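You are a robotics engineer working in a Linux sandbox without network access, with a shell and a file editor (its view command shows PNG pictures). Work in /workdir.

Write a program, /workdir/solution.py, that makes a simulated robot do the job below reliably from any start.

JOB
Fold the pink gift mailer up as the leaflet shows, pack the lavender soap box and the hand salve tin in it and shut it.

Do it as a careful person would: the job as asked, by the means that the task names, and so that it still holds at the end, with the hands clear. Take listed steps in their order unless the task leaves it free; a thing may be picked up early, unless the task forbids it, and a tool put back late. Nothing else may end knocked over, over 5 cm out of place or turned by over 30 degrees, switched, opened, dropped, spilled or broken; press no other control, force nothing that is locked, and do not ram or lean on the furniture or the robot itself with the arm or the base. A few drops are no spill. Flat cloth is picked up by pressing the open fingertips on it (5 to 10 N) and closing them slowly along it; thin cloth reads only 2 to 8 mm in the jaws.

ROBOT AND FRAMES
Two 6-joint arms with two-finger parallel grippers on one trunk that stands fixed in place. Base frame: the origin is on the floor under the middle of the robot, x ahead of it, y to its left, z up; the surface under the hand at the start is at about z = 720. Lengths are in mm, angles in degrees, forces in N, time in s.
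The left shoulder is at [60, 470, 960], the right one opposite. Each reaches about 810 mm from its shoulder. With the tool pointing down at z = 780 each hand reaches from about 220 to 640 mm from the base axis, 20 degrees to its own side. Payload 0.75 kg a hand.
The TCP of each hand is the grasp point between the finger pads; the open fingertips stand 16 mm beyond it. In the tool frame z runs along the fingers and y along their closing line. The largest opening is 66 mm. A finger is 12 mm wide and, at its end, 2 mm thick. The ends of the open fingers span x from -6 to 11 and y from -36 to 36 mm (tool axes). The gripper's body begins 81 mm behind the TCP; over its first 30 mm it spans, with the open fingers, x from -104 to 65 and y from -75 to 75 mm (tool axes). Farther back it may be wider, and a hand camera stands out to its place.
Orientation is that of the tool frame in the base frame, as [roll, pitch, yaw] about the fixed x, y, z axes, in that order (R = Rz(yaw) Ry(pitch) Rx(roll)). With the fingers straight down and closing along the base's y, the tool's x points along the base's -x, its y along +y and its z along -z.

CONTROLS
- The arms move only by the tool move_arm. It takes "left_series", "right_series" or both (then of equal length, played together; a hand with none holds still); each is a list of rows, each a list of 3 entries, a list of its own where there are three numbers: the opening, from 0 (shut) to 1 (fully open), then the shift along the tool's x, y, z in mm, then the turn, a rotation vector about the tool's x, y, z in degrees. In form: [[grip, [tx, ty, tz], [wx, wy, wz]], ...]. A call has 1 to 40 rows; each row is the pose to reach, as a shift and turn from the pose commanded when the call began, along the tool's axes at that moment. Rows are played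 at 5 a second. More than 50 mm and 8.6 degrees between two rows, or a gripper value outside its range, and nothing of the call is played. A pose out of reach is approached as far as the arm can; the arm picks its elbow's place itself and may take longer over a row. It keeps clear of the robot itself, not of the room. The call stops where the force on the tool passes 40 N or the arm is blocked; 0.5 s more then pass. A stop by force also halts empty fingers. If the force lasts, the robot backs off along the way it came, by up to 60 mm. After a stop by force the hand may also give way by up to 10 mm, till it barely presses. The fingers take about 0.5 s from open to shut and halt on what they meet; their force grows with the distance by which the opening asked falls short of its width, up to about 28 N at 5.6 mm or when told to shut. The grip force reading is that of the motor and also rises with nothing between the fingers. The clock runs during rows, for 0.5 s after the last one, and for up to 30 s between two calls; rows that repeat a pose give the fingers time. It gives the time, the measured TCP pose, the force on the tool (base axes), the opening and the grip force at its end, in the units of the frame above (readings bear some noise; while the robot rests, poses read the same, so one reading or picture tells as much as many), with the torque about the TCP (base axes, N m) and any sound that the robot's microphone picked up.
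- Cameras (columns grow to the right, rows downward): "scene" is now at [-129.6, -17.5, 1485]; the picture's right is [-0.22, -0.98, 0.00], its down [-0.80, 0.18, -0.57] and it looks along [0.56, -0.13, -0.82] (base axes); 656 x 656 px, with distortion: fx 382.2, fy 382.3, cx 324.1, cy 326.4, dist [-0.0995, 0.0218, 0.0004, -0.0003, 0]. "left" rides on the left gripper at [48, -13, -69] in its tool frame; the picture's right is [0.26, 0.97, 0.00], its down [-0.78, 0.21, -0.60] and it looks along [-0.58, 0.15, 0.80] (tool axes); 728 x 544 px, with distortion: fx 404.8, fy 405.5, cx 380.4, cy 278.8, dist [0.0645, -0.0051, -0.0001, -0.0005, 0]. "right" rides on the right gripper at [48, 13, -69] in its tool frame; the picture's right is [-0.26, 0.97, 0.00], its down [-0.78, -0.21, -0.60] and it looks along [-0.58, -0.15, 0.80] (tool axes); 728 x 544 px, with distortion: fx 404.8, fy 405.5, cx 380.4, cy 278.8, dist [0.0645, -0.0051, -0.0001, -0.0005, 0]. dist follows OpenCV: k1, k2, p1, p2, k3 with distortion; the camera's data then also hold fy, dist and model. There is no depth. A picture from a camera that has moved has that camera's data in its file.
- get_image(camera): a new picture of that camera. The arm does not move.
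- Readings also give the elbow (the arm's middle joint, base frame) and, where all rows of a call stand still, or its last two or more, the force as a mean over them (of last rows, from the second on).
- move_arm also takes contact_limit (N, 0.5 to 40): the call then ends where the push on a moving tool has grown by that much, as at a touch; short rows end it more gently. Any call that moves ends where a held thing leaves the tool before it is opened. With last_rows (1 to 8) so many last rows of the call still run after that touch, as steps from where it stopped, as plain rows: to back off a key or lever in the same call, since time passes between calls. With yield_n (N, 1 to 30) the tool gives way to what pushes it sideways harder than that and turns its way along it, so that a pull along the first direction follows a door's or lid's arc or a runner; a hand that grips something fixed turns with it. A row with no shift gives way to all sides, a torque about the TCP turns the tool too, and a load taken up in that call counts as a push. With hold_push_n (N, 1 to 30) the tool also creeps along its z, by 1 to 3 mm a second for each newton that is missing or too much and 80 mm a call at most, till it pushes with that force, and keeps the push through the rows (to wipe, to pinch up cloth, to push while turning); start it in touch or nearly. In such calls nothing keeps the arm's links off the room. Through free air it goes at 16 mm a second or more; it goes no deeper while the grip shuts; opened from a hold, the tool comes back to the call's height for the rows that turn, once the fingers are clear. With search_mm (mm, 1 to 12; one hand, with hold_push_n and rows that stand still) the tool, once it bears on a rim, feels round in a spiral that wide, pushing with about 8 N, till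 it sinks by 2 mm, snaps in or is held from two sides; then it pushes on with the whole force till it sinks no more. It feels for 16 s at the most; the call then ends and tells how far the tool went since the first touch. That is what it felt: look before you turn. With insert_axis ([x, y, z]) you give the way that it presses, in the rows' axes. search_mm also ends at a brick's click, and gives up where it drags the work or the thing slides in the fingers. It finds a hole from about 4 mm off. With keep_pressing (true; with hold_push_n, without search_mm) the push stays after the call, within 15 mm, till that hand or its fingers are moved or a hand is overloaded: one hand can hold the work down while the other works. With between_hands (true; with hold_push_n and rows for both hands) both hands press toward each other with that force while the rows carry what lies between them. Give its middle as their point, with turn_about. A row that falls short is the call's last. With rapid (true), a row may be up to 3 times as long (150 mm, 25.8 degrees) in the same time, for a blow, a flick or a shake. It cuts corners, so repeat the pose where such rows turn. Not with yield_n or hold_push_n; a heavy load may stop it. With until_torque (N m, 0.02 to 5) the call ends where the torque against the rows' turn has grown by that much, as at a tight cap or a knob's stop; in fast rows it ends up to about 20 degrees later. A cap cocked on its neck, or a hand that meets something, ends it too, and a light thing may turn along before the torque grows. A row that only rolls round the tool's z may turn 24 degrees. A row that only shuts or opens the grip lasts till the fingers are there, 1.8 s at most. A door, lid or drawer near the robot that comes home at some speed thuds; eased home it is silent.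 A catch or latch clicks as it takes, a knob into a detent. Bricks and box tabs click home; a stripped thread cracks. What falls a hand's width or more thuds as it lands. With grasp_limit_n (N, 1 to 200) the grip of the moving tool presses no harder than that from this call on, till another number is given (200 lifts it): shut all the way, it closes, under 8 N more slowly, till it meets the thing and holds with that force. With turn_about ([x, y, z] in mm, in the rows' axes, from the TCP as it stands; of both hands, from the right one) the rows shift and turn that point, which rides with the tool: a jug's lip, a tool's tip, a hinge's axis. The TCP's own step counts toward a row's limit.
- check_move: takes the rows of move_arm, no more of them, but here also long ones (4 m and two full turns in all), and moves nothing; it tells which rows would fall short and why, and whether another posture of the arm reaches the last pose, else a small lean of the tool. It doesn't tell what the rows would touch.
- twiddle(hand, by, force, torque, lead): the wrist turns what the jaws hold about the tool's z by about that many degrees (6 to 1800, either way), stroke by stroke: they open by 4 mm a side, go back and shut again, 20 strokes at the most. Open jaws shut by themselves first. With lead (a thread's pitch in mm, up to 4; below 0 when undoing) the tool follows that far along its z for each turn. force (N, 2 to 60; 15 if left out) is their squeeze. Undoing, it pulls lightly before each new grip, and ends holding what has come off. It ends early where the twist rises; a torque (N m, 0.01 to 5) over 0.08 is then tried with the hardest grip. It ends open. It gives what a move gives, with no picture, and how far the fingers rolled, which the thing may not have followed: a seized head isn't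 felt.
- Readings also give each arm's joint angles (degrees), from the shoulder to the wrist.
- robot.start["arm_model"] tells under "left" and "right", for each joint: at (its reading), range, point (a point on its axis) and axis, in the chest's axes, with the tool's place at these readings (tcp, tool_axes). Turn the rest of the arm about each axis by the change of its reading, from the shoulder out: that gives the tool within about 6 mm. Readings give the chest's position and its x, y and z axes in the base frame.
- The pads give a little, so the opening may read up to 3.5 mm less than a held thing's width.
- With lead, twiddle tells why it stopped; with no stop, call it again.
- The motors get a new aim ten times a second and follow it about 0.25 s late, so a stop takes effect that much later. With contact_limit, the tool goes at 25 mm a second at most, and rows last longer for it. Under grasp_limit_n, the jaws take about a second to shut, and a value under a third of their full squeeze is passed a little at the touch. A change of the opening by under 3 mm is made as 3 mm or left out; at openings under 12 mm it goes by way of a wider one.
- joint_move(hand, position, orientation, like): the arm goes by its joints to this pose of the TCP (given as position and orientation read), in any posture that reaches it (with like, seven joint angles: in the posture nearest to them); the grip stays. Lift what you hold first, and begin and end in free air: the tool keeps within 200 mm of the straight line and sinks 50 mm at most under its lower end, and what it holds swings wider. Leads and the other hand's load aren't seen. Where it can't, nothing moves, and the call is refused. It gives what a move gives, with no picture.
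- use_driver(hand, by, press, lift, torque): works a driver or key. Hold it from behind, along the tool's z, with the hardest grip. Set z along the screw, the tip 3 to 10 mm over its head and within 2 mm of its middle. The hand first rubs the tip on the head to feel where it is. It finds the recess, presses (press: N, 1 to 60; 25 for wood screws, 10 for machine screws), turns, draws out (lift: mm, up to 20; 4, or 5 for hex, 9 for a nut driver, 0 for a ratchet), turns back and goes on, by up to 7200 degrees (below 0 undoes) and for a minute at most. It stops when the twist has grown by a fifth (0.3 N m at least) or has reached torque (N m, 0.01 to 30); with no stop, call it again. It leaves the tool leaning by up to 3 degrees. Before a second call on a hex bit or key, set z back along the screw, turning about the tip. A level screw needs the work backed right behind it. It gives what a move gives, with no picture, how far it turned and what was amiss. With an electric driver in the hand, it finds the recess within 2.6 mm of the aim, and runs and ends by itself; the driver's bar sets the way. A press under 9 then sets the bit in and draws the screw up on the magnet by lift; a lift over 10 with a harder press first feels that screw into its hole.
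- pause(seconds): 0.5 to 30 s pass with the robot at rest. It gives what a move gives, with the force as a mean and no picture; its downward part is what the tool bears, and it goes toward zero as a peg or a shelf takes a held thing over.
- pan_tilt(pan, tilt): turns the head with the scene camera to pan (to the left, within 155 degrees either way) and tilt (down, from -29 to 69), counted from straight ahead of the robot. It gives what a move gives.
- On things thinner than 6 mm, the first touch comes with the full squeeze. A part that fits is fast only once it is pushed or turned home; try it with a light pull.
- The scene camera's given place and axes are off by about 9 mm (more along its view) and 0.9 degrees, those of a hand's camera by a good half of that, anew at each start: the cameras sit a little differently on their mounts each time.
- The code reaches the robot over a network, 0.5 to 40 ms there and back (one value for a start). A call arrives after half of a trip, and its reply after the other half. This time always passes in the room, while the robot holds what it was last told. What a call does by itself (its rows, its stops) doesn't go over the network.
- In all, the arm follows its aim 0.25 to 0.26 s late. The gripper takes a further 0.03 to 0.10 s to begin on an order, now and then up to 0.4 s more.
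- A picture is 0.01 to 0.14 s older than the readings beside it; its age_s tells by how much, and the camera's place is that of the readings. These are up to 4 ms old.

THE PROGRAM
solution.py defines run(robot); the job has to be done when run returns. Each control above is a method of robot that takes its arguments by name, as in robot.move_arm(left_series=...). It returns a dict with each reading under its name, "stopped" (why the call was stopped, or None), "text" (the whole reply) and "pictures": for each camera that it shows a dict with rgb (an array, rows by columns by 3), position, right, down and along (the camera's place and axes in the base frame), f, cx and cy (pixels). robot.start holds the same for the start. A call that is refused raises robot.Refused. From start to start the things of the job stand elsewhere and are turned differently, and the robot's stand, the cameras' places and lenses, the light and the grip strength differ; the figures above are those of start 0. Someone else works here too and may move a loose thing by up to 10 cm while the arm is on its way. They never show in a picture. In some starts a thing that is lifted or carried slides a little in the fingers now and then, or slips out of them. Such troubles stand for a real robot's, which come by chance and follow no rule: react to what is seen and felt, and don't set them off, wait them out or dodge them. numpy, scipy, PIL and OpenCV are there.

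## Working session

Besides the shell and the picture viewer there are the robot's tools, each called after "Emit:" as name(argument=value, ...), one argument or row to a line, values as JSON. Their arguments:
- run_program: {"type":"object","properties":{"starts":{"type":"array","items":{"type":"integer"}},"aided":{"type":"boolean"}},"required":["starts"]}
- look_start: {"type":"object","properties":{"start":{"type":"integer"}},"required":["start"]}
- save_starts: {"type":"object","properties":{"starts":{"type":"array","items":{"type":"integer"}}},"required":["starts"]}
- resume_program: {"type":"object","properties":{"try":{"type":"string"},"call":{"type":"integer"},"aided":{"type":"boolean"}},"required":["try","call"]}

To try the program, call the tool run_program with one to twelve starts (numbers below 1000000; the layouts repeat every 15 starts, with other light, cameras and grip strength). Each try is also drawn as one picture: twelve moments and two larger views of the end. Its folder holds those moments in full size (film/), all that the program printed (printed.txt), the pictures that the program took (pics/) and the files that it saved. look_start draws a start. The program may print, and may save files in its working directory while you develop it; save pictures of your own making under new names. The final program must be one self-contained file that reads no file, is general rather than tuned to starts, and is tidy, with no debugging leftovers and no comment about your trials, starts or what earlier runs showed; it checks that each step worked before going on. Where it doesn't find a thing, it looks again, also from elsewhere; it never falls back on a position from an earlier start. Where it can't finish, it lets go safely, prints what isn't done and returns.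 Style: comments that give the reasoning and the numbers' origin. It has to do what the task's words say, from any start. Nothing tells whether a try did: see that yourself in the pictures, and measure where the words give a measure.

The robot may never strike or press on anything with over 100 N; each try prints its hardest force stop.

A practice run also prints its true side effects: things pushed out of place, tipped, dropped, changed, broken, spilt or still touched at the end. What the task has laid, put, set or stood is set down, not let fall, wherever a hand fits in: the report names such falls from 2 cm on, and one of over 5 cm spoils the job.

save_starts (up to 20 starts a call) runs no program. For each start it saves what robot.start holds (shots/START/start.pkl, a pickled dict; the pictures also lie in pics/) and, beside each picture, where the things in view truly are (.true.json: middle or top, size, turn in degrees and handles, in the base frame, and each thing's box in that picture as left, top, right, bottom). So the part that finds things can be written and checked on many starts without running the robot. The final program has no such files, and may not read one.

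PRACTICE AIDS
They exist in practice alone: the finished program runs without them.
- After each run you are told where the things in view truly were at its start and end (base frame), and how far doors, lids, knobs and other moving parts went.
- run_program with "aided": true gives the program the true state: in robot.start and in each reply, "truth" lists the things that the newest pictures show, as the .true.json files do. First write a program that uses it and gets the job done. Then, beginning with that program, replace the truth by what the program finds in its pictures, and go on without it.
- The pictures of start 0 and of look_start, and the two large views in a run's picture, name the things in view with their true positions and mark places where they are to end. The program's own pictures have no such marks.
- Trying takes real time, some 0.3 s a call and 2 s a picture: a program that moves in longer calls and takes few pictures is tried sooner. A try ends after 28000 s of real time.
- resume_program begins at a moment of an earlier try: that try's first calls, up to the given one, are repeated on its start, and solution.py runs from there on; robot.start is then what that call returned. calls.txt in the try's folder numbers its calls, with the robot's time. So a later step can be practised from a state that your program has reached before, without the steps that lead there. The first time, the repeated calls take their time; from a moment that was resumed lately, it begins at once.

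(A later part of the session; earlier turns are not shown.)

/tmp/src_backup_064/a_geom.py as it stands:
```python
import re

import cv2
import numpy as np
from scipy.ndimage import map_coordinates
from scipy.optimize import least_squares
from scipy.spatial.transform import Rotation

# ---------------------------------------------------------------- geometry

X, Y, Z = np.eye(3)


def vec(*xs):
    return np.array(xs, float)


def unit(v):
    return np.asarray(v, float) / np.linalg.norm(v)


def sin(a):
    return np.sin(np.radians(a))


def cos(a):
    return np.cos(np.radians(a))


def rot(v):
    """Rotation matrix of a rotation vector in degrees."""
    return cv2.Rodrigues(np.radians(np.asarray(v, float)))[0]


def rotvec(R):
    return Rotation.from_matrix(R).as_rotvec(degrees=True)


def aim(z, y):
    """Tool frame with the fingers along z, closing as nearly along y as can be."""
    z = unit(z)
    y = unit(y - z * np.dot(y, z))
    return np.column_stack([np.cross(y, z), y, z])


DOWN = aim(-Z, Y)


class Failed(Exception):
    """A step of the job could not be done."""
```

```bash
cd /workdir && cat src/f_fold.py
```

```text
# ---------------------------------------------------------------- folding the walls

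# Places (x, y, yaw) of the mailer at which the wrists reach what they have to: to start the back ear,
# to roll the back wall over, for the other walls, and to pack. At yaw -90 the lid points away from the robot.
NEAR = (297.0, 18.0, -90.0)
MIDDLE = (352.0, 10.0, -95.0)
WORK = (402.0, 15.0, -90.0)
PACK = (385.0, -15.0, -90.0)
ANY_ANGLE = range(0, 101, 10)
# How a side flap's outer wall, top and inner wall rest: flat, once stood up, once rolled over, and done.
SIDE_FOLDS = [(0, 0, 0), (45, 10, 12), (51, 45, 58), (90, 90, 90)]


def spring(angle, length):
    """Torque (N mm) of a crease of this length while it is folded to this angle; it yields from 12 degrees on."""
    return 0.0138 * length * min(angle, 12 + 0.44 * (angle - 12))


def sink(R, grip):
    """How far the lowest corner of the fingers' ends lies below their middle."""
    return 6 * abs(R[2, 0]) + (grip * OPENING / 2 + 2) * abs(R[2, 1])


class Folder(Watcher):
    """Folds the walls. A crease springs back to about 0.56 of what it was folded past 12 degrees, so each is overfolded."""

    def other(self, arm):
        return self.left if arm is self.right else self.right

    def tool(self, toward_wrist, closing, camera):
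        """Tool frame from directions in the mailer's frame; the camera comes on the side given."""
        m = self.mailer
        R = aim(-m.way(*toward_wrist), m.way(*closing))
        return R if R[:, 0] @ m.way(*camera) > 0 else R @ rot(180 * Z)

    def lies_at(self, place, shift, turn):
        off = self.mailer.place - place
        return np.hypot(*off[:2]) < shift and abs(off[2]) < turn

    def press(self, arm, u, v, R, grip=0.0, force=17.0, above=60, w=CARD):
        """Holds the mailer down with the fingertips at (u, v); left to itself it slides at under 1 N."""
        spot = self.mailer.at(u, v, w + sink(R, grip))
        self.play({arm: self.reach(arm, spot + 6 * Z, R, grip, above * Z)})
        self.go(arm, (spot,), (None, None, None, -6 * Z), step=3)
        tip, A = arm.pose()
        if grip:
            # Both fingertips are to bear alike, so a slant of the line between them is taken out.
            R = rot(np.degrees(A[2, 1]) * unit(np.cross(Z, A[:, 1]))) @ R
        self.go(arm, (vec(*spot[:2], tip[2]), R, None, -force * Z), step=3)
        D(f"   press {arm.name} h {tip[2] - spot[2]:.1f} slant {66 * A[2, 1]:.1f} F {arm.force}")

    def hold_flap(self, arm):
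        """Holds the mailer by the flat side wall on this hand's side; open fingers keep it from turning."""
        s = -arm.side
        self.press(arm, 153 * s, 0, self.tool((0.68 * s, 0, 0.73), (0, 1, 0), (s, 0, -1)), 1.0, 18)

    def leave_flap(self, arm):
        self.let_go(arm, (arm.goal[0] + self.mailer.way(-arm.side, 0, 1) * 90,))

    def drag(self, place):
        """Slides the mailer under the fingertips of both hands, which press on its flat side walls."""
        m = self.mailer
        spots = {arm: vec(-135 * arm.side, -8, CARD) for arm in self.arms}
        # Near the robot the hands lean forward, so that their bodies stay clear of the deck.
        tools = {arm: attitude(arm, 25, np.interp(m.at(*spots[arm])[0], (220, 330), (30, 5)), 0) for arm in self.arms}
        for arm in self.arms:
            spots[arm][2] += sink(tools[arm], 0)
        self.play({arm: self.reach(arm, m.at(*spots[arm]) + 6 * Z, tools[arm], 0.0, vec(0, 50 * arm.side, 60))
                   for arm in self.arms})
        self.both(*[[(m.at(*spots[arm]),), (None, None, None, -10 * Z)] for arm in self.arms], step=3)
        # The fingertips slip by about a tenth of the way, and the table holds back with 3.5 N at each.
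        way = 1.1 * (place - m.place)
        count = int(max(np.hypot(*way[:2]), 2.4 * abs(way[2])) / 2.5) + 1
        places = [m.moved(m.place + way * k / count) for k in range(count + 1)]
        self.play({arm: [(b.at(*spot), tools[arm], 0.0, -10 * Z + 3.5 * unit(b.at(*spot) - a.at(*spot)))
                         for a, b in zip(places, places[1:])] for arm, spot in spots.items()})
        self.both(*[[(arm.pose()[0], None, None, -10 * Z), (None, None, None, 0), (arm.pose()[0] + 10 * Z,),
                     (arm.pose()[0] + vec(0, 100 * arm.side, 70),)] for arm in self.arms])
        self.mailer = m.moved(place)

    def bring(self, place):
        for _ in range(4):
            if self.lies_at(place, 8, 3.5):
                return
            self.drag(place)
            self.update()
        check(self.lies_at(place, 8, 3.5), "the mailer could not be slid to its place")

    def nail(self, out, lean, camera, opening=OPENING, aside=(0, 0)):
        """Tool frame that leans out over an edge, and the way from the outer fingertip to the tips' middle."""
        o = vec(*out, 0)
        R = self.tool(o * sin(lean) + Z * cos(lean) + vec(*aside, 0), o * cos(lean) - Z * sin(lean), camera)
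        return R, -np.sign(R[:, 1] @ self.mailer.way(*o)) * R[:, 1] * opening / 2

    def nip(self, arm, edge, out, camera, tilt, aside=(0, 0)):
        """Starts a flat panel's crease, since no finger gets under card that lies on the table.

        One fingertip stands just behind the crease, the other squeezes the cut edge, and the hand tips back
        on the first. The edge then stays some 8 mm off the table."""
        m = self.mailer
        o = m.way(*out, 0)
        heel, slant = m.at(*edge, CARD + 6 * np.hypot(*aside)) - OPENING * o, 0.0

        def at(lean, off=0.0, up=0.0):
            R, nail = self.nail(out, lean - slant, camera, aside=aside)
            return heel - nail + off * o + up * Z, R

        def touch(finger, *stop):
            """The height at which a fingertip is read while it bears on what lies under it."""
            arm.bearing = finger
            self.go(arm, at(*stop), (None, None, None, -6 * Z), (), step=3)
            tip, R = arm.pose()
            self.go(arm, (arm.goal[0] + 2 * Z, None, None, 0))
            return (tip + R @ finger)[2]

        self.play({arm: self.reach(arm, *at(0, 5, 8), 1.0, 50 * Z)})
        # The outer fingertip has to hang within a millimetre of the table, so both are measured by touch;
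        # 11 mm out, it is clear of the tabs on a side flap's edge.
        inner = at(0)[1].T @ (heel - at(0)[0])
        on_card, on_table = touch(inner, -1, 5), touch(-inner, 5.5, 11, 3.6)
        D(f"   nip heel {on_card - heel[2]:.1f} slant {np.degrees((on_table + CARD - on_card) / OPENING):.1f}")
        heel[2], slant = on_card, np.degrees((on_table + CARD - on_card) / OPENING)
        # At 4.5 degrees the outer fingertip hangs 5.2 mm below the inner one, which so clears the card.
        self.go(arm, at(4.5, 11, 2.5), (*at(4.5, -1, 2.5), None, -1.5 * o), (), step=3)
        arm.bearing = inner
        self.go(arm, at(2.3, -1), (None, None, None, -15 * Z - 0.5 * o), step=3)
        # 6.5 N carry the edge up by friction, and are far from buckling the card.
        self.go(arm, (None, None, 0.0), (), (), at(1.6, -1), (), (), grasp_limit_n=6.5)
        T(self, "nipped", arm)
        # The inner fingertip sticks on the card and would use up the squeeze, so the hand pushes after it with 3 N.
        self.go(arm, (*at(1, -1), None, -15 * Z - 3 * o),
                *[at(a, -1) for a in (0.3, -0.5, -2, -4, *np.arange(-8, -tilt, -6), -tilt)])
        T(self, "tilted", arm)
        held = arm.width
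        self.call("pause", seconds=3)
        self.go(arm, (None, None, 1.0), (None, None, None, 0), at(-tilt, 5, 8), at(0, 7, 25), grasp_limit_n=200)
        arm.bearing = np.zeros(3)
        # With the panel between them the fingers stay over 55 mm apart.
        check(held > 55, "the fingers slid over the card's edge")

    def ear_grasp(self, wall, under=0.0, back=0.0, ear=None):
        """Pose that holds the right back ear while the back wall is folded so far.

        The ear is bent in at first, to keep the hand off the table, and out at last, for the same reason.
        At first the hand is also rolled ahead by 11 degrees, which keeps the wrist inside its range."""
        ear = np.interp(wall, (12, 100, 155), (50, 0, -55)) if ear is None else ear
        R, t = self.mailer.folded({"back": wall, "right back ear": ear}).frame("right back ear")
        d = vec(cos(30), sin(30), 0)
        return t + R @ (vec(112, 90, CARD / 2 + under) + back * d), aim(-R @ d, R @ Z) @ rot(np.interp(wall, (12, 50), (-11, 0)) * Z)

    def start_back_ear(self):
        arm, other = self.right, self.left
        self.bring(NEAR)
        self.hold_flap(other)
        self.update()
        self.nip(arm, (144.9, 86), (1, 0), (0, -1, 0), 30, (0, -0.12))
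        self.go(arm, (arm.goal[0] + vec(0, -60, 60),))
        self.leave_flap(other)
        check(self.update({"right back ear": ANY_ANGLE})["right back ear"] > 9, "the back ear still lies flat")

    def take_low_ear(self):
        """Gets hold of the right back ear; the long lid makes the flat back wall too heavy to start by its edge."""
        arm, other = self.right, self.left
        self.bring(MIDDLE)
        mark(self, "moved")
        self.press(other, -20, 40, self.tool((-0.6, -0.1, 0.8), (0, 1, 0), (-1, 0, -1)))
        self.update()
        m, R = self.mailer, self.ear_grasp(12)[1]
        # With the fingers half open, the lower one runs along the table and under the ear's edge.
        low = m.at(112, 90, 3.5) + np.sign(R[2, 1]) * R[:, 1] * OPENING / 4
        d = m.way(cos(15), sin(15), 0)
        start = low + 45 * d
        self.bend_wrist(arm, -1)
        self.play({arm: self.reach(arm, start + 5 * Z, R, 0.5, vec(0, -30, 100))})
        self.go(arm, (start,), (start - 15 * d, None, None, -2 * d), (start - 22 * d + 4 * Z,), step=4)
        T(self, "under", arm, expect={"right back ear": 20})
        self.go(arm, (low + 5 * Z, None, None, 0), step=6)
        self.go(arm, (self.ear_grasp(4, 8)[0], None, 0.3), (*self.ear_grasp(12), 0.0), (), step=4)
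        T(self, "pinched", arm, other, expect={"right back ear": 50, "back": 12})
        self.let_go(other, (other.goal[0] + m.way(-0.5, 0, 1) * 40,))
        self.hold_flap(other)
        return 12

    def take_raised_ear(self):
        """Gets hold of the right back ear where the back wall is already part of the way up."""
        arm = self.right
        self.bring(MIDDLE)
        self.hold_flap(self.left)
        folds = self.update({"back": ANY_ANGLE, "right back ear": ANY_ANGLE})
        wall, ear = folds["back"], folds["right back ear"]
        tip, R = self.ear_grasp(wall, 0, 60, ear)
        self.bend_wrist(arm, -1)
        self.play({arm: self.reach(arm, tip, R, 0.6, vec(-30, -60, 100))})
        self.go(arm, self.ear_grasp(wall, ear=ear), (None, None, 0.0), ())
        return wall

    def raise_back(self):
        arm, other = self.right, self.left
        folds = self.update({"back": ANY_ANGLE, "right back ear": ANY_ANGLE})
        wall, ear = folds["back"], folds["right back ear"]
        if wall > 74:
            return
        if wall < 15 and ear < 9:
            self.start_back_ear()
        wall = self.take_low_ear() if wall < 15 and ear < 40 else self.take_raised_ear()
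        check(arm.width > 1, "the fingers missed the back ear")
        self.go(arm, *[self.ear_grasp(a) for a in (*np.arange(wall + 8, 145, 10), 150)], step=8)
        T(self, "rolled", arm, expect={"back": 150, "right back ear": -48})
        # The ears' roots bear on the floor from 136 degrees on. Pressed on to 143, the wall comes to rest at 84.
        self.go(arm, (None, None, None, -18 * Z), ())
        T(self, "pressed", arm, expect={"back": 150, "right back ear": -48})
        self.call("pause", seconds=12)
        self.go(arm, (None, None, None, 0), *[self.ear_grasp(a) for a in range(140, 99, -10)],
                self.ear_grasp(86, ear=5), step=10)
        self.go(arm, (None, None, 0.5), self.ear_grasp(86, 0, 60, 5), (self.ear_grasp(86, 0, 60, 5)[0] + vec(0, -60, 100),))
        self.go_home(arm)
        self.leave_flap(other)
        self.expect({"back": 85, "right back ear": -5, "left back ear": -10})
        check(self.update({"back": ANY_ANGLE})["back"] > 74, "the back wall does not stand")

    def front_push(self, angle, edge_push=0.0):
        """The stop at which the outer finger's flat inside bears on the front wall, folded to this angle."""
        m = self.mailer
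        o = m.way(0, -1, 0)
        lean, opening = np.interp(angle, (90, 150), (12, 25)), np.interp(angle, (60, 100), (OPENING, 32))
        R, nail = self.nail((0, -1), lean, (-1, 0, 0), opening)
        ray, normal = o * cos(angle) + Z * sin(angle), Z * cos(angle) - o * sin(angle)
        # The fingertip reaches this far past the wall's edge, so that the edge cannot slip off it.
        depth = np.interp(angle, (9, 45, 75), (7.5, 8, 15))
        along = o * sin(lean) + Z * cos(lean) if angle < 90 - lean else ray
        # The spot lies left of the thumb notch; it moves right as the wall rises, to stay in the wrist's range.
        edge = m.at(np.interp(angle, (15, 70), (-42, -32)), -59.1, CARD / 2) + 62.8 * ray - CARD / 2 * normal
        force = spring(angle, 180) / (62.8 - depth) * normal - edge_push * ray
        return edge - depth * along + nail, R, opening / OPENING, force

    def raise_front(self):
        arm = self.right
        wall = self.update({"front": ANY_ANGLE})["front"]
        if wall > 70:
            return
        self.bring(WORK)
        self.hold_flap(self.left)
        self.update()
        m, o = self.mailer, self.mailer.way(0, -1, 0)
        if wall < 25:
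            self.nip(arm, (55, -121.9), (0, -1), (-1, 0, 0), 32)
            R, nail = self.nail((0, -1), 12, (-1, 0, 0))
            foot = m.at(-42, -121.9, 1.5) + nail
            self.go(arm, (foot + 5 * o + 20 * Z, R), (foot + 5 * o + 10 * Z,))
            self.go(arm, (foot + 4 * o,), (foot - 2 * o, None, None, -3 * o), (), step=5)
            # Low down the finger lifts the edge by friction, so it pushes 2.5 N toward the crease.
            self.go(arm, *[self.front_push(a, np.interp(a, (20, 45), (2.5, 0))) for a in (12, 15, 20, 25, 32, 40, 48)], step=10)
            T(self, "48", arm, self.left, expect={"front": 48})
            wall = 48
        else:
            tip, R, grip, _ = self.front_push(wall)
            self.play({arm: self.reach(arm, tip + 12 * o, R, grip, 60 * Z)})
        self.go(arm, *[self.front_push(a) for a in (*np.arange(wall + 8, 140, 8), 143)], step=10)
        self.go(arm, (self.front_push(152)[0], None, None, -17 * Z), ())
        self.call("pause", seconds=10)
        T(self, "pressed", arm, expect={"front": 152})
        self.go(arm, *[(*self.front_push(a)[:3], 0) for a in (145, 130, 110, 90, 72)], (m.at(-30, -68, 100),), step=15)
        self.go(arm, (m.at(120, -60, 130),), (m.at(220, -30, 130),))
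        self.leave_flap(self.left)
        self.expect({"front": 85, "right front ear": -10, "left front ear": -10})
        check(self.update({"front": ANY_ANGLE})["front"] > 70, "the front wall does not stand")

    def fold_ear(self, arm, wall):
        """Sweeps an ear in with the shut fingertips, low down, where the push does not tip its wall."""
        m, s, e = self.mailer, -arm.side, 1 if wall == "back" else -1
        ear = f"{arm.name} {wall} ear"

        def at(angle, r, force=1.0):
            # As it follows the ear round, the hand turns away from the wall and the lid above it.
            k = np.interp(angle, (45, 135), (0, 1))
            b = k * (28 if e > 0 else -17)
            R = self.tool((s * cos(b), -sin(b), 1.25 - 0.25 * k), (s * sin(b), cos(b), -0.45 * k * (e > 0)), (-s, 0, 1))
            A, t = m.folded({ear: angle}).frame(ear)
            n = A[:, 2]
            tip = t + A @ vec(s * (89.75 + r), e * 77, 0) - n * (6 * abs(n @ R[:, 0]) + 2 * abs(n @ R[:, 1]))
            return vec(*tip[:2], TABLE + 14), R, 0.0, force * spring(angle, 58) / r * n

        out = m.way(s, 0, 0)
        start, R = at(0, 47)[:2]
        start = start + m.way(0, e, 0) * 32
        self.play({arm: self.reach(arm, start + 25 * out + 15 * Z, R, 0.0, 25 * Z)})
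        # Folded to 155 degrees, the ear comes to rest at 80.
        self.go(arm, (start,), *[at(a, np.interp(a, (0, 45, 90, 155), (47, 43, 35, 42))) for a in (*range(0, 151, 15), 155)],
                step=12)
        T(self, ear, arm, expect={ear: 155})
        back = [at(a, r, 0) for a, r in ((135, 43), (115, 45), (95, 47), (75, 48))]
        self.go(arm, *back, (back[-1][0] + 20 * out,), (back[-1][0] + 55 * out + 20 * Z,), step=15)
        self.expect({ear: 82})

    def fold_ears(self, arm):
        walls = {f"{arm.name} {wall} ear": wall for wall in ("back", "front")}
        folds = self.update()
        self.bring(WORK)
        self.hold_flap(self.other(arm))
        for ear, wall in walls.items():
            if folds[ear] < 55:
                self.update()
                self.fold_ear(arm, wall)
        self.leave_flap(self.other(arm))
        self.go(arm, (arm.goal[0] + self.mailer.way(-arm.side, 0, 1) * 60,))
        # A front ear is so small in the picture that its wall's angle has to be found along with it.
        folds = self.update({f"{arm.name} back ear": (85, -8),
                             f"front, {arm.name} front ear": [(wall, ear) for ear in (85, -8) for wall in (82, 76, 88)]})
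        check(all(folds[ear] > 45 for ear in walls), f"the {arm.name} ears are not folded in")
        # A folded ear is seen edge on, so the picture tells its angle only roughly.
        self.expect(dict.fromkeys(walls, 82))

    def hold_wall(self, arm, place):
        """Takes hold of a finished side wall and draws the mailer to a place by it."""
        s = -arm.side
        R = self.tool((0, -sin(32), cos(32)), (1, 0, 0), (0, -1, 0))
        self.play({arm: self.reach(arm, self.mailer.at(89.8 * s, 0, 38), R, 24 / OPENING, 55 * Z)})
        self.go(arm, (None, None, 0.0), (), ())
        # Outer wall, ear and inner wall together read 8 mm.
        check(5 < arm.width < 12, f"the fingers missed the {arm.name} wall")
        self.update()
        m, to = self.mailer, self.mailer.moved(place)
        turn = to.R @ m.R.T
        self.go(arm, (to.at(0, 0) + turn @ (arm.goal[0] - m.at(0, 0)), turn @ arm.goal[1]), (None, None, None, -5 * Z),
                step=10, turn=3)
        self.mailer = to

    def hold_left_ear(self, wall):
        """Pinches a folded ear and presses it down, which stands its wall upright."""
        arm, m = self.left, self.mailer
        # The back ear is held swung out by 20 degrees, which keeps this hand 60 mm away from the other one.
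        v, swung, lean, grip = (32, 20, 48, 0.5) if wall == "back" else (-30, 0, 15, 0.7)
        R = self.tool((-sin(lean) * sin(swung), -sin(lean) * cos(swung), cos(lean)), (cos(swung), -sin(swung), 0), (0, -1, 0))
        u = -90.5 - 0.42 * swung
        self.play({arm: self.reach(arm, m.at(u, v, 48), R, grip, 55 * Z)})
        self.go(arm, (None, None, 0.0), (), (), grasp_limit_n=6)
        self.go(arm, (m.at(u, 0.7 * v, 39), None, None, -6 * Z), (), step=4)
        T(self, "ear held", arm)
        check(arm.width > 1, f"the fingers missed the left {wall} ear")

    def unhand(self, arm, *stops):
        self.go(arm, (None, None, None, 0), (None, None, 0.45), (arm.goal[0] + 70 * Z,), *stops, grasp_limit_n=200)

    def side_stop(self, arm, u, w, lean, opening=0.0, force=(0, 0)):
        """The stop with the inner fingertip at (u, w), leaning outward; force is outward and upward."""
        s, m = -arm.side, self.mailer
        closing = vec(s * cos(lean), 0, -sin(lean))
        # Over the box the hand leans to the front as well. That keeps its body 20 mm off the lid, and keeps it
        # from pointing along the forearm, where the wrist would whirl round. The fingers stay 6 mm off the front wall.
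        front = np.interp(lean, (0, 22, 38, 56), (34, 38, 36, 26)) * np.interp(u, (105, 170), (1, 0))
        up = vec(s * sin(lean), 0, cos(lean))
        R = self.tool(up * cos(front) - Y * sin(front), closing, (0, -1, 0))
        tip = m.at(*vec(s * u, 0.32 * front, w) + closing * opening / 2 + up * 6 * sin(front))
        return tip, R, opening / OPENING, m.R @ vec(s * force[0], 0, force[1])

    def curl(self, arm, angle, r, lean):
        """The stop that holds the inner wall at this angle off the outer one, r mm from their crease.

        The outer finger stays at the outer wall, so the hand's squeeze does the folding and the box stays put."""
        u, w = 86.6 - r * sin(angle) - CARD / 2 * cos(angle), 66 - r * cos(angle)
        return self.side_stop(arm, u, w, lean, (95 - u) / cos(lean))

    def start_side(self, arm):
        """Takes a hold on the mailer with the other hand and, if the side flap still lies flat, starts it."""
        s, other, flat = -arm.side, self.other(arm), self.mailer.folds[arm.name + " outer"] < 20
        if arm is self.left:
            self.hold_wall(other, WORK)
        elif flat:
            self.bring(WORK)
            self.hold_flap(other)
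        if flat:
            self.update()
            self.nip(arm, (224.1 * s, -6), (s, 0), (0, 1, 0), 30)
            self.go(arm, (arm.goal[0] + self.mailer.way(s, 0, 1) * 80,))
            self.expect({f"{arm.name} inner": 9})
        if arm is self.right:
            # Held by the far flap, the floor would lift off the table as this wall goes up.
            if flat:
                self.let_go(other, (other.goal[0] + self.mailer.way(-0.3, 0, 1) * 100, None, 0.0))
            self.press(other, -10, -14, self.tool((-0.48, -0.07, 0.87), (0, 1, 0), (1, 0, 1)), above=90)
        # Only with the wrist bent backward do the joints' ranges last for the whole roll.
        self.bend_wrist(arm, -1)
        self.play({arm: self.swing(arm, *self.side_stop(arm, 260, 150, 45)[:3])})
        self.update()

    def raise_side(self, arm):
        """Stands the side flap up and ends astride it, with its inner wall over the ears."""
        def at(*stop):
            return self.side_stop(arm, *stop)

        name, outside = arm.name, self.mailer.way(-arm.side, 0, 0.5) * 50
        outer, top = (self.mailer.folds[f"{name} {panel}"] for panel in ("outer", "top"))
        arc = [at(93.2 + r * cos(a), r * sin(a), 50, opening, (-1, 0.4)) for a, r, opening in
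               ((20, 118, 0), (32, 113, 0), (45, 104, 0), (60, 93, 0), (75, 84, 10), (88, 81, 25)) if a > min(outer, 50) - 20]
        if outer < 20:
            self.play({arm: self.reach(arm, *at(232, 8, 37)[:3], 40 * Z)})
            self.go(arm, at(230, 2, 37), at(220, 2, 37, 0, (-2.5, 0)), at(218, 10, 40, 0, (-2.5, 0.4)),
                    at(215, 23, 45, 0, (-2, 0.4)), step=4)
            T(self, "under", arm, expect={f"{name} inner": 20, f"{name} outer": 7})
        else:
            self.play({arm: self.reach(arm, *(arc[0] if top < 30 else at(135, 88, 68, 40))[:3], outside)})
        if top < 30:
            self.go(arm, *arc, step=10)
            # Of the two creases at the top, the one that is folded farther grows the softer and takes the rest of
            # the fold. It has to be the outer one, so the fingertip pushes 6 mm from the inner, where it has no lever.
            self.go(arm, at(90, 80, 54, 30, (-2.5, 0)), at(86, 78, 58, 30, (-3, -3)), at(83, 74, 62, 30, (-3, -7)),
                    at(81, 70, 62, 30, (-3, -10)), (), step=4)
        else:
            # Rolled over once, the flap is a hook, and the outer finger has to right it.
            self.go(arm, at(79, 80, 68, 40, (-1.5, 0)), step=5)
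        T(self, "bent", arm)
        self.go(arm, at(81, 71, 62, 30, (0, -4)), step=4)
        self.expect({f"{name} outer": 89, f"{name} top": 42, f"{name} inner": 30 if top < 30 else 70})
        T(self, "astride", arm)

    def stroke_down(self, arm, squeeze):
        """With a light grip the fingers slide down the wall, and drag the inner wall along."""
        self.go(arm, (), (), (), grasp_limit_n=squeeze)
        # If the squeeze has lifted the box, the first stroke only sets it down. The second also goes 4 mm toward
        # the back, which keeps the fingers off the front wall.
        for depth, back in (46, 0), (54, 4):
            tip = self.curl(arm, 0, depth, 0)[0] + self.mailer.way(0, 1, 0) * back
            self.go(arm, (None, None, None, -1.4 * squeeze * Z), (tip,), (), step=4)
            T(self, f"slid {self.clicks}", arm)
            if self.clicks:
                return

    def close_side(self, arm):
        """Squeezes the inner wall against the outer one and pushes it down, so that its tabs go into their slots."""
        name = arm.name
        # With the ears out of the way the top folds right down; 20 N are enough for a stiff one.
        self.go(arm, self.side_stop(arm, 81, 70, 62, 30, (0, -6)), self.side_stop(arm, 81, 66, 62, 30, (-3, -20)), (), step=4)
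        T(self, "ridge", arm)
        self.go(arm, self.side_stop(arm, 78, 66, 56, 31),
                *[self.curl(arm, *g) for g in ((55, 30, 36), (45, 40, 22), (32, 48, 9), (22, 50, 3))], step=5, turn=5)
        T(self, "curl 22", arm, expect={f"{name} outer": 90, f"{name} inner": 83, f"{name} top": 75})
        mark(self, "curl" + name)
        self.go(arm, *[self.curl(arm, *g) for g in ((14, 46, 0), (7, 42, 0), (0, 38, 0))], step=3)
        self.clicks = 0
        # Once let go, a wall whose tabs are out comes back worse creased, so the fingers stay till the tabs click.
        for k, squeeze in enumerate((7, 10, 13, 13)):
            if k:
                # The fingers shut again while they rise, which lifts the tabs off the floor.
                self.go(arm, (None, None, 22 / OPENING, 0), (self.curl(arm, 0, 41, 0)[0],), grasp_limit_n=200)
            self.go(arm, (self.curl(arm, 0, 35 if k else 38, 0)[0], None, 0.0), (), ())
            T(self, "squeezed", arm, expect={f"{name} outer": 90, f"{name} inner": 110, f"{name} top": 70})
            # Outer wall, ear and inner wall read 8 or 9 mm; more means that the tabs drag on the floor.
            if arm.width < 11:
                self.stroke_down(arm, squeeze)
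            if self.clicks:
                break
        # Should the wall spring open again, only wide open fingers let go of it without lifting the box.
        self.go(arm, (None, None, None, 0), (None, None, 1.0), (), (arm.goal[0] + self.mailer.way(-arm.side, 0, 4) * 80,),
                grasp_limit_n=200)

    def seat_side(self, arm):
        s, m = -arm.side, self.mailer
        # The fingers' 12 mm wide ends lie across the wall, so that they cannot slip off it.
        R = self.tool((0, -0.5, 1), (0, 1, 0), (-s, 0, 0))
        self.play({arm: self.reach(arm, m.at(88 * s, -5, 80), R, 0.0, 20 * Z)})
        self.go(arm, (m.at(88 * s, -5, 67),), (None, None, None, -15 * Z), (), (), step=5)
        T(self, "seated", arm)
        self.let_go(arm, (arm.goal[0] + 50 * Z,), (arm.goal[0] + m.way(s, 0, 0.4) * 170,))
        self.go_home(arm)

    def roll_side(self, arm):
        """Rolls a side wall over the ears till its tabs click into their slots."""
        s, other, outer = -arm.side, self.other(arm), arm.name + " outer"
        side = f"{outer}, {arm.name} top, {arm.name} inner"
        stands = self.update({side: SIDE_FOLDS})[outer] > 75
        if not stands:
            self.start_side(arm)
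            self.raise_side(arm)
            self.go(other, (None, None, 0.35 * (other is self.right), 0), (other.goal[0] + 95 * Z,),
                    (self.mailer.at(-130 * s, -30, 130),))
        if arm is self.right:
            # While a wall leans out by 7 degrees or more, its ear stands too high for the side wall to go down.
            self.hold_left_ear("front")
            self.unhand(other)
            self.hold_left_ear("back")
        else:
            self.go_home(other)
        self.expect({f"{arm.name} back ear": 90, f"{arm.name} front ear": 90, "front": 88, "back": 88})
        self.update()
        if not stands:
            self.close_side(arm)
        self.seat_side(arm)
        if arm is self.right:
            self.unhand(other, (self.mailer.at(-250, -30, 150),))
        check(self.update({side: SIDE_FOLDS[::-1]})[outer] > 75, f"the {arm.name} wall does not stand")
        check(self.clicks, f"the tabs of the {arm.name} wall did not click home")
        self.expect(dict.fromkeys(side.split(", "), 90))
        self.clicks = 0
```

```bash
cd /workdir && cat src/a_geom.py src/b_arm.py
```

```text
import re
from collections import namedtuple
from contextlib import suppress

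import cv2
import numpy as np
from scipy.ndimage import map_coordinates
from scipy.optimize import least_squares
from scipy.spatial.transform import Rotation

# ---------------------------------------------------------------- geometry

X, Y, Z = np.eye(3)


def vec(*xs):
    return np.array(xs, float)


def unit(v):
    return np.asarray(v, float) / np.linalg.norm(v)


def sin(a):
    return np.sin(np.radians(a))


def cos(a):
    return np.cos(np.radians(a))


def rot(v):
    """Rotation matrix of a rotation vector in degrees."""
    return cv2.Rodrigues(np.radians(np.asarray(v, float)))[0]


def rotvec(R):
    return Rotation.from_matrix(R).as_rotvec(degrees=True)


def aim(z, y):
    """Tool frame with the fingers along z, closing as nearly along y as can be."""
    z = unit(z)
    y = unit(y - z * np.dot(y, z))
    return np.column_stack([np.cross(y, z), y, z])


DOWN = aim(-Z, Y)


class Failed(Exception):
    """A step of the job could not be done."""


def check(holds, otherwise):
    if not holds:
        raise Failed(otherwise)


# ---------------------------------------------------------------- the arms

# Link lengths and joint ranges are those of robot.start["arm_model"].
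UPPER = vec(60, 0, 300)
FOREARM = 300.0
HAND = 199.8
# The ranges are cut by 1.5 degrees for the friction's lead, and the elbow's short of the stretched arm.
LOW, HIGH = vec(-173.5, -102.5, 20, -173.5, -103.5, -173.5), vec(173.5, 68.5, 176.5, 173.5, 124.5, 173.5)
FLANGE = np.array([[0, 0, 1], [0, 1, 0], [-1, 0, 0]], float)
# Friction leaves each joint this far (degrees) behind its aim, whichever way it last moved: so much
# when it bears nothing, and so much more for each N m.
BAND = vec(0.27, 0.1, 0.09, 0.22, 0.13, 0.42)
BAND_LOADED = vec(0, 0.097, 0.155, 0.15, 0.18, 0)
# Degrees by which each joint sags for each N m of the arm's own weight.
SAG = vec(0, 0.165, 0.155, 0.6, 0.6, 0)
# Degrees by which each joint gives for each N m that a push on the fingers puts on it.
GIVE = vec(1.2, 0.24, 0.26, 1.5, 1.3, 1.5)
OPENING = 66.0
# Middle of the fingers' ends in the tool frame.
TIP = vec(2.5, 0, 16)


class Arm:
    """Kinematics of one arm, with the errors of its readings that calibration finds."""

    def __init__(self, name, reading):
        self.name = name
        self.side = 1.0 if name == "left" else -1.0
        self.shoulder = vec(60, 470 * self.side, 960)
        self.home = vec(330, 300 * self.side, 930)
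        # Errors: joint zeros (6), shift (3) and lean (2) of the stand, shift and turn of the camera (6).
        self.errors = np.zeros(17)
        self.grip = 1.0
        self.way = np.zeros(6)
        self.push = np.zeros(3)
        self.bearing = np.zeros(3)
        self.read(reading)
        self.command = self.nominal(self.q)
        self.goal = self.pose()
        picture = reading["pictures"][name]
        p, R = self.command
        self.mount = R.T @ (picture["position"] - p), R.T @ axes_of(picture)

    def read(self, reading):
        # The pose is given more finely than the joint angles, so they are worked back from it.
        near = np.array(reading[self.name + "_joint angles"], float)[[0, 1, 3, 4, 5, 6]]
        R = Rotation.from_euler("xyz", reading[self.name + "_orientation"], degrees=True).as_matrix()
        q = self.solve(np.array(reading[self.name + "_position"], float), R, near)
        self.q = near if q is None else q
        self.width = reading[self.name + "_gripper_width"]
        self.force = np.array(reading[self.name + "_wrist_force"], float)

    def nominal(self, q):
        s = self.side
        upper = rot(-s * q[0] * Z) @ rot(q[1] * Y)
        fore = upper @ rot((q[2] - 90) * Y)
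        hand = fore @ rot(-s * q[3] * X) @ rot(q[4] * Y) @ rot(-s * q[5] * X)
        return self.shoulder + upper @ UPPER + fore[:, 0] * FOREARM + hand[:, 0] * HAND, hand @ FLANGE

    def solve(self, p, R, near):
        """Joint angles for a pose as read (elbow up), or None where it is out of reach.

        near: joint angles to keep close to, or the sign that the wrist's bend shall have."""
        s = self.side
        d = p - HAND * R[:, 2] - self.shoulder
        far, upper = np.linalg.norm(d), np.linalg.norm(UPPER)
        if far >= upper + FOREARM:
            return None
        crook = np.degrees(np.arctan2(UPPER[0], UPPER[2]))
        at_shoulder = np.degrees(np.arccos((upper**2 + far**2 - FOREARM**2) / (2 * upper * far)))
        at_elbow = np.degrees(np.arccos((upper**2 + FOREARM**2 - far**2) / (2 * upper * FOREARM)))
        q0 = -s * np.degrees(np.arctan2(d[1], d[0]))
        q1 = 90 - np.degrees(np.arcsin(d[2] / far)) - at_shoulder - crook
        q2 = 180 + crook - at_elbow
        M = (rot(-s * q0 * Z) @ rot((q1 + q2 - 90) * Y)).T @ R @ FLANGE.T
        a, b, c = np.degrees([np.arctan2(M[1, 0], -M[2, 0]), np.arccos(np.clip(M[0, 0], -1, 1)),
                              np.arctan2(M[0, 1], M[0, 2])])
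        both = [vec(q0, q1, q2, -s * a, b, -s * c),
                vec(q0, q1, q2, -s * a % 360 - 180, -b, -s * c % 360 - 180)]
        if np.isscalar(near):
            return both[int(near < 0)]
        return min((near + (q - near + 180) % 360 - 180 for q in both), key=lambda q: np.abs(q - near).sum())

    def pose(self, q=None, errors=None):
        """Where the fingertips' middle truly is, and the tool's axes."""
        e = self.errors if errors is None else errors
        p, R = self.nominal((self.q if q is None else q) + e[:6])
        lean = rot([e[9], e[10], 0])
        return self.shoulder + e[6:9] + lean @ (p + R @ TIP - self.shoulder), lean @ R

    def joints(self, tip, R, near):
        """The joint readings at which the fingertips truly are at this pose, or None."""
        e = self.errors
        back = rot([e[9], e[10], 0]).T
        q = self.solve(self.shoulder + back @ (tip - R @ TIP - self.shoulder - e[6:9]), back @ R, near)
        return q - e[:6] if q is not None and (q - e[:6] > LOW).all() and (q - e[:6] < HIGH).all() else None

    def joints_or_lean(self, tip, R, near):
        """As joints; at the edge of its reach the hand may lean by up to 8 degrees to get the fingertips there."""
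        q = self.joints(tip, R, near)
        if q is not None:
            return q

        def misses(q):
            p, A = self.pose(q)
            return np.r_[p - tip, rotvec(A @ R.T) / 8]

        for start in self.solve(tip - R @ TIP, R, near), self.q if np.isscalar(near) else near:
            if start is not None:
                fit = least_squares(misses, np.clip(start, LOW, HIGH), bounds=(LOW, HIGH), max_nfev=30)
                if np.linalg.norm(fit.fun) < 1:
                    return fit.x
        raise Failed(f"the {self.name} hand cannot reach {np.round(tip)}")

    def goal_joints(self):
        with suppress(Failed):
            return self.joints_or_lean(*self.goal, self.q)
        return self.q

    def camera(self, q=None, errors=None):
        e = self.errors if errors is None else errors
        tip, R = self.pose(q, e)
        return tip + R @ (self.mount[0] + e[11:14] - TIP), R @ rot(e[14:17]) @ self.mount[1]

    def torques(self, q, push):
        """Torques on the joints (N m): from the arm's weight, and from a force that pushes the fingertips."""
        s = self.side
        upper = rot(-s * q[0] * Z) @ rot(q[1] * Y)
        fore = upper @ rot((q[2] - 90) * Y)
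        p, R = self.nominal(q)
        elbow, wrist = self.shoulder + upper @ UPPER, p - HAND * R[:, 2]
        pivots = np.array([self.shoulder, self.shoulder, elbow, wrist, wrist, wrist])
        axes = np.array([-s * Z, upper[:, 1], upper[:, 1], -s * fore[:, 0], (fore @ rot(-s * q[3] * X))[:, 1],
                         -s * R[:, 2]])

        def of(force, at, joints):
            return 1e-3 * (np.cross(at - pivots, force) * axes).sum(1) * (np.arange(6) < joints)

        # Masses of the maker's links: upper arm, forearm, wrist and gripper.
        weight = (of(-7.75 * Z, 0.3 * self.shoulder + 0.7 * elbow, 2) + of(-7.16 * Z, 0.37 * elbow + 0.63 * wrist, 3)
                  + of(-1.13 * Z, wrist + 45 * R[:, 2], 5) + of(-5.89 * Z, p + R @ vec(-12, 0, -100), 6))
        return weight, of(push, p + R @ (TIP + self.bearing), 6)

    def lead(self, q, force):
        """How far the aim must lie from q for the arm to come to rest at q, pressing with this force."""
        weight, push = self.torques(q, -force)
        return self.way * (BAND + BAND_LOADED * np.abs(weight + push)) - SAG * weight - GIVE * push

    def row(self, q, grip):
        p0, R0 = self.command
        p, R = self.nominal(q)
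        return [float(np.clip(grip, 0, 1)), (R0.T @ (p - p0)).tolist(), rotvec(R0.T @ R).tolist()]

    def aims(self, path):
        """Joint aims for a path of true poses, each led by the friction band."""
        near, out = self.goal_joints(), []
        for tip, R, grip, force in path:
            q = self.joints_or_lean(tip, R, near)
            # The lead changes sides over 0.25 degrees of travel, so that a joint that stands is left alone.
            self.way = np.clip(self.way + (q - near) / 0.125, -1, 1)
            out.append((q + self.lead(q, force), grip))
            near = q
        return out


def between(a, b, n):
    """n poses on the straight way from pose a to pose b, b being the last."""
    turn = rotvec(a[1].T @ b[1])
    return [(a[0] + (b[0] - a[0]) * k / n, a[1] @ rot(turn * k / n)) for k in range(1, n + 1)]


def rows_for(a, b, step, turn):
    return max(1, int(np.ceil(max(np.linalg.norm(b[0] - a[0]) / step,
                                  np.linalg.norm(rotvec(a[1].T @ b[1])) / turn))))


class Hands:
    """Moves both arms along paths of true fingertip poses."""

    def __init__(self, robot):
        self.robot = robot
        self.left, self.right = self.arms = Arm("left", robot.start), Arm("right", robot.start)
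        self.reply, self.clicks = robot.start, 0
        for arm in self.arms:
            self.set_joints(arm, arm.q)

    def ask(self, control, **arguments):
        try:
            reply = getattr(self.robot, control)(**arguments)
        except self.robot.Refused as why:
            raise Failed(f"{control} was refused: {why}") from None
        self.clicks += sum(line.count("click") for line in reply["text"].splitlines() if line.startswith("heard"))
        return reply

    def call(self, control, **arguments):
        self.reply = self.ask(control, **arguments)
        for arm in self.arms:
            arm.read(self.reply)

    def set_joints(self, arm, q):
        """Joint move: it can bend the wrist the other way, and it fixes the commanded pose, which is never told."""
        p, R = arm.nominal(q)
        self.call("joint_move", hand=arm.name, position=p.tolist(), like=np.insert(q, 2, 0).tolist(),
                  orientation=Rotation.from_matrix(R).as_euler("xyz", degrees=True).tolist())
        arm.aimed, arm.command = q, (p, R)

    def send(self, aims, **options):
        """Plays joint aims (with the grip) for one or both arms; steps too long for a row are split."""
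        last = {arm: arm.aimed for arm in aims}
        rows = {arm: [] for arm in aims}
        for k in range(max(len(a) for a in aims.values())):
            now = {arm: a[min(k, len(a) - 1)] for arm, a in aims.items()}
            # No joint turns by over 12 degrees a row, or the hand would stray from its path.
            n = max(max(rows_for(arm.nominal(last[arm]), arm.nominal(q), 47, 8.2), int(np.abs(q - last[arm]).max() / 12) + 1)
                    for arm, (q, _) in now.items())
            for arm, (q, grip) in now.items():
                rows[arm] += [(last[arm] + (q - last[arm]) * i / n, grip) for i in range(1, n + 1)]
                last[arm] = q
        done, count = 0, max(map(len, rows.values()))
        while done < count:
            series = {arm.name + "_series": [arm.row(*r) for r in a[done:done + 40]] for arm, a in rows.items()}
            self.call("move_arm", **series, **options)
            why = self.reply["stopped"]
            row = re.search(r"row (\d+)", why or "")
            done = min(done + (int(row[1]) if row else 40), count)
            short = [arm for arm in aims if f"{arm.name} hand out of reach" in self.reply["text"]]
            # Card that slides out from between the fingers counts as a lost hold, but is no reason to stop.
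            failed = short or why and "left the tool" not in why
            for arm, a in rows.items():
                arm.aimed, arm.grip = a[done - 1]
                arm.command = arm.nominal(arm.aimed)
            # A stop leaves the commanded poses of both hands unknown by a centimetre or so, so they are set anew.
            for arm in self.arms if why or short else ():
                if failed:
                    self.set_joints(arm, arm.q + arm.lead(arm.q, np.zeros(3)))
                    arm.goal, arm.push = arm.pose(), np.zeros(3)
                else:
                    self.set_joints(arm, arm.aimed)
            if failed:
                raise Failed("a move was stopped: " + (why or "out of reach"))

    def play(self, paths, **options):
        """paths: for each arm a list of (tip, axes, grip), one a row."""
        aims = {arm: arm.aims(path) for arm, path in paths.items()}
        for arm, path in paths.items():
            arm.goal, arm.push = path[-1][:2], path[-1][3]
        self.send(aims, **options)

    def path(self, arm, stops, step=35.0, turn=7.0):
        """Rows through stops (tip, axes, grip, force to press with); None keeps what went before."""
        out, pose, grip, push = [], arm.goal, arm.grip, arm.push
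        for stop in stops:
            tip, R, g, f = (tuple(stop) + (None,) * 4)[:4]
            to = (pose[0] if tip is None else np.asarray(tip, float), pose[1] if R is None else R)
            f = push if f is None else f * np.ones(3)
            n = max(rows_for(pose, to, step, turn), int(np.linalg.norm(f - push) / 5))
            if g is not None and abs(g - grip) > 0.05:
                n = max(n, 3)
            grip = grip if g is None else g
            out += [(p, A, grip, push + (f - push) * (k + 1) / n) for k, (p, A) in enumerate(between(pose, to, n))]
            pose, push = to, f
        return out

    def go(self, arm, *stops, step=35.0, turn=7.0, **options):
        self.play({arm: self.path(arm, stops, step, turn)}, **options)

    def both(self, left, right, step=35.0, turn=7.0):
        self.play({arm: self.path(arm, stops, step, turn) for arm, stops in zip(self.arms, (left, right))})

    def by_joints(self, arm, end, grip):
        """Rows that turn each joint evenly, and so never leave the joints' ranges."""
        start = arm.goal_joints()
        n = int(np.abs(end - start).max() / 7) + 1
        return [(*arm.pose(start + (end - start) * k / n), grip, np.zeros(3)) for k in range(1, n + 1)]

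    def swing(self, arm, tip, R, grip):
        return self.by_joints(arm, arm.joints_or_lean(tip, R, np.sign(arm.q[4])), grip)

    def reach(self, arm, tip, R, grip, off):
        """Rows that swing the hand to tip + off, then go straight on to tip."""
        rows = self.swing(arm, tip + off, R, grip)
        straight = between(rows[-1], (tip, R), rows_for(rows[-1], (tip, R), 25, 7))
        return rows + [(p, A, grip, np.zeros(3)) for p, A in straight]

    def bend_wrist(self, arm, sign):
        """Bends the wrist the way that sign tells, high up at the arm's home; rows cannot take it through straight."""
        if np.sign(arm.q[4]) != sign:
            q = np.r_[arm.joints(arm.home, DOWN, 1)[:3], 0, -15 * sign, 0]
            self.play({arm: self.by_joints(arm, q, arm.grip)})
            q[4] *= -1
            self.set_joints(arm, q)
            arm.goal = arm.pose(q)

    def let_go(self, arm, *stops):
        """Ends a press, lifts off and goes on through stops."""
        self.go(arm, (None, None, None, 0), (arm.goal[0] + 10 * Z,), *stops)

    def go_home(self, *arms):
        """Takes hands out to the sides, clear of the mailer and of the scene camera's view of it."""
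        for arm in arms:
            self.bend_wrist(arm, 1)
        self.play({arm: self.swing(arm, arm.home, DOWN, 1.0) for arm in arms})

    def withdraw(self):
        """Lets go of whatever the hands touch, wherever a step broke off, and takes them home."""
        for arm in self.arms:
            arm.bearing = np.zeros(3)
            tip, R = arm.goal = arm.pose()
            # Sprung card would carry the box along on half open fingers, so they open as far as the table lets them.
            room = 2 * (tip[2] - TABLE) / max(abs(R[2, 1]), 0.05)
            stops = [(tip, R, min(max(room, arm.width + 8), OPENING) / OPENING, 0), (tip - 40 * R[:, 2] + 15 * Z,),
                     (tip - 40 * R[:, 2] + 70 * Z,), (tip - 40 * R[:, 2] + vec(0, 110 * arm.side, 80),)]
            for stop in stops if abs(tip[1]) < 280 or tip[2] < 850 else ():
                # A stop that is out of reach is left out; the others still lead away from the work.
                with suppress(Failed):
                    self.go(arm, stop, grasp_limit_n=200)
        self.go_home(*self.arms)
```

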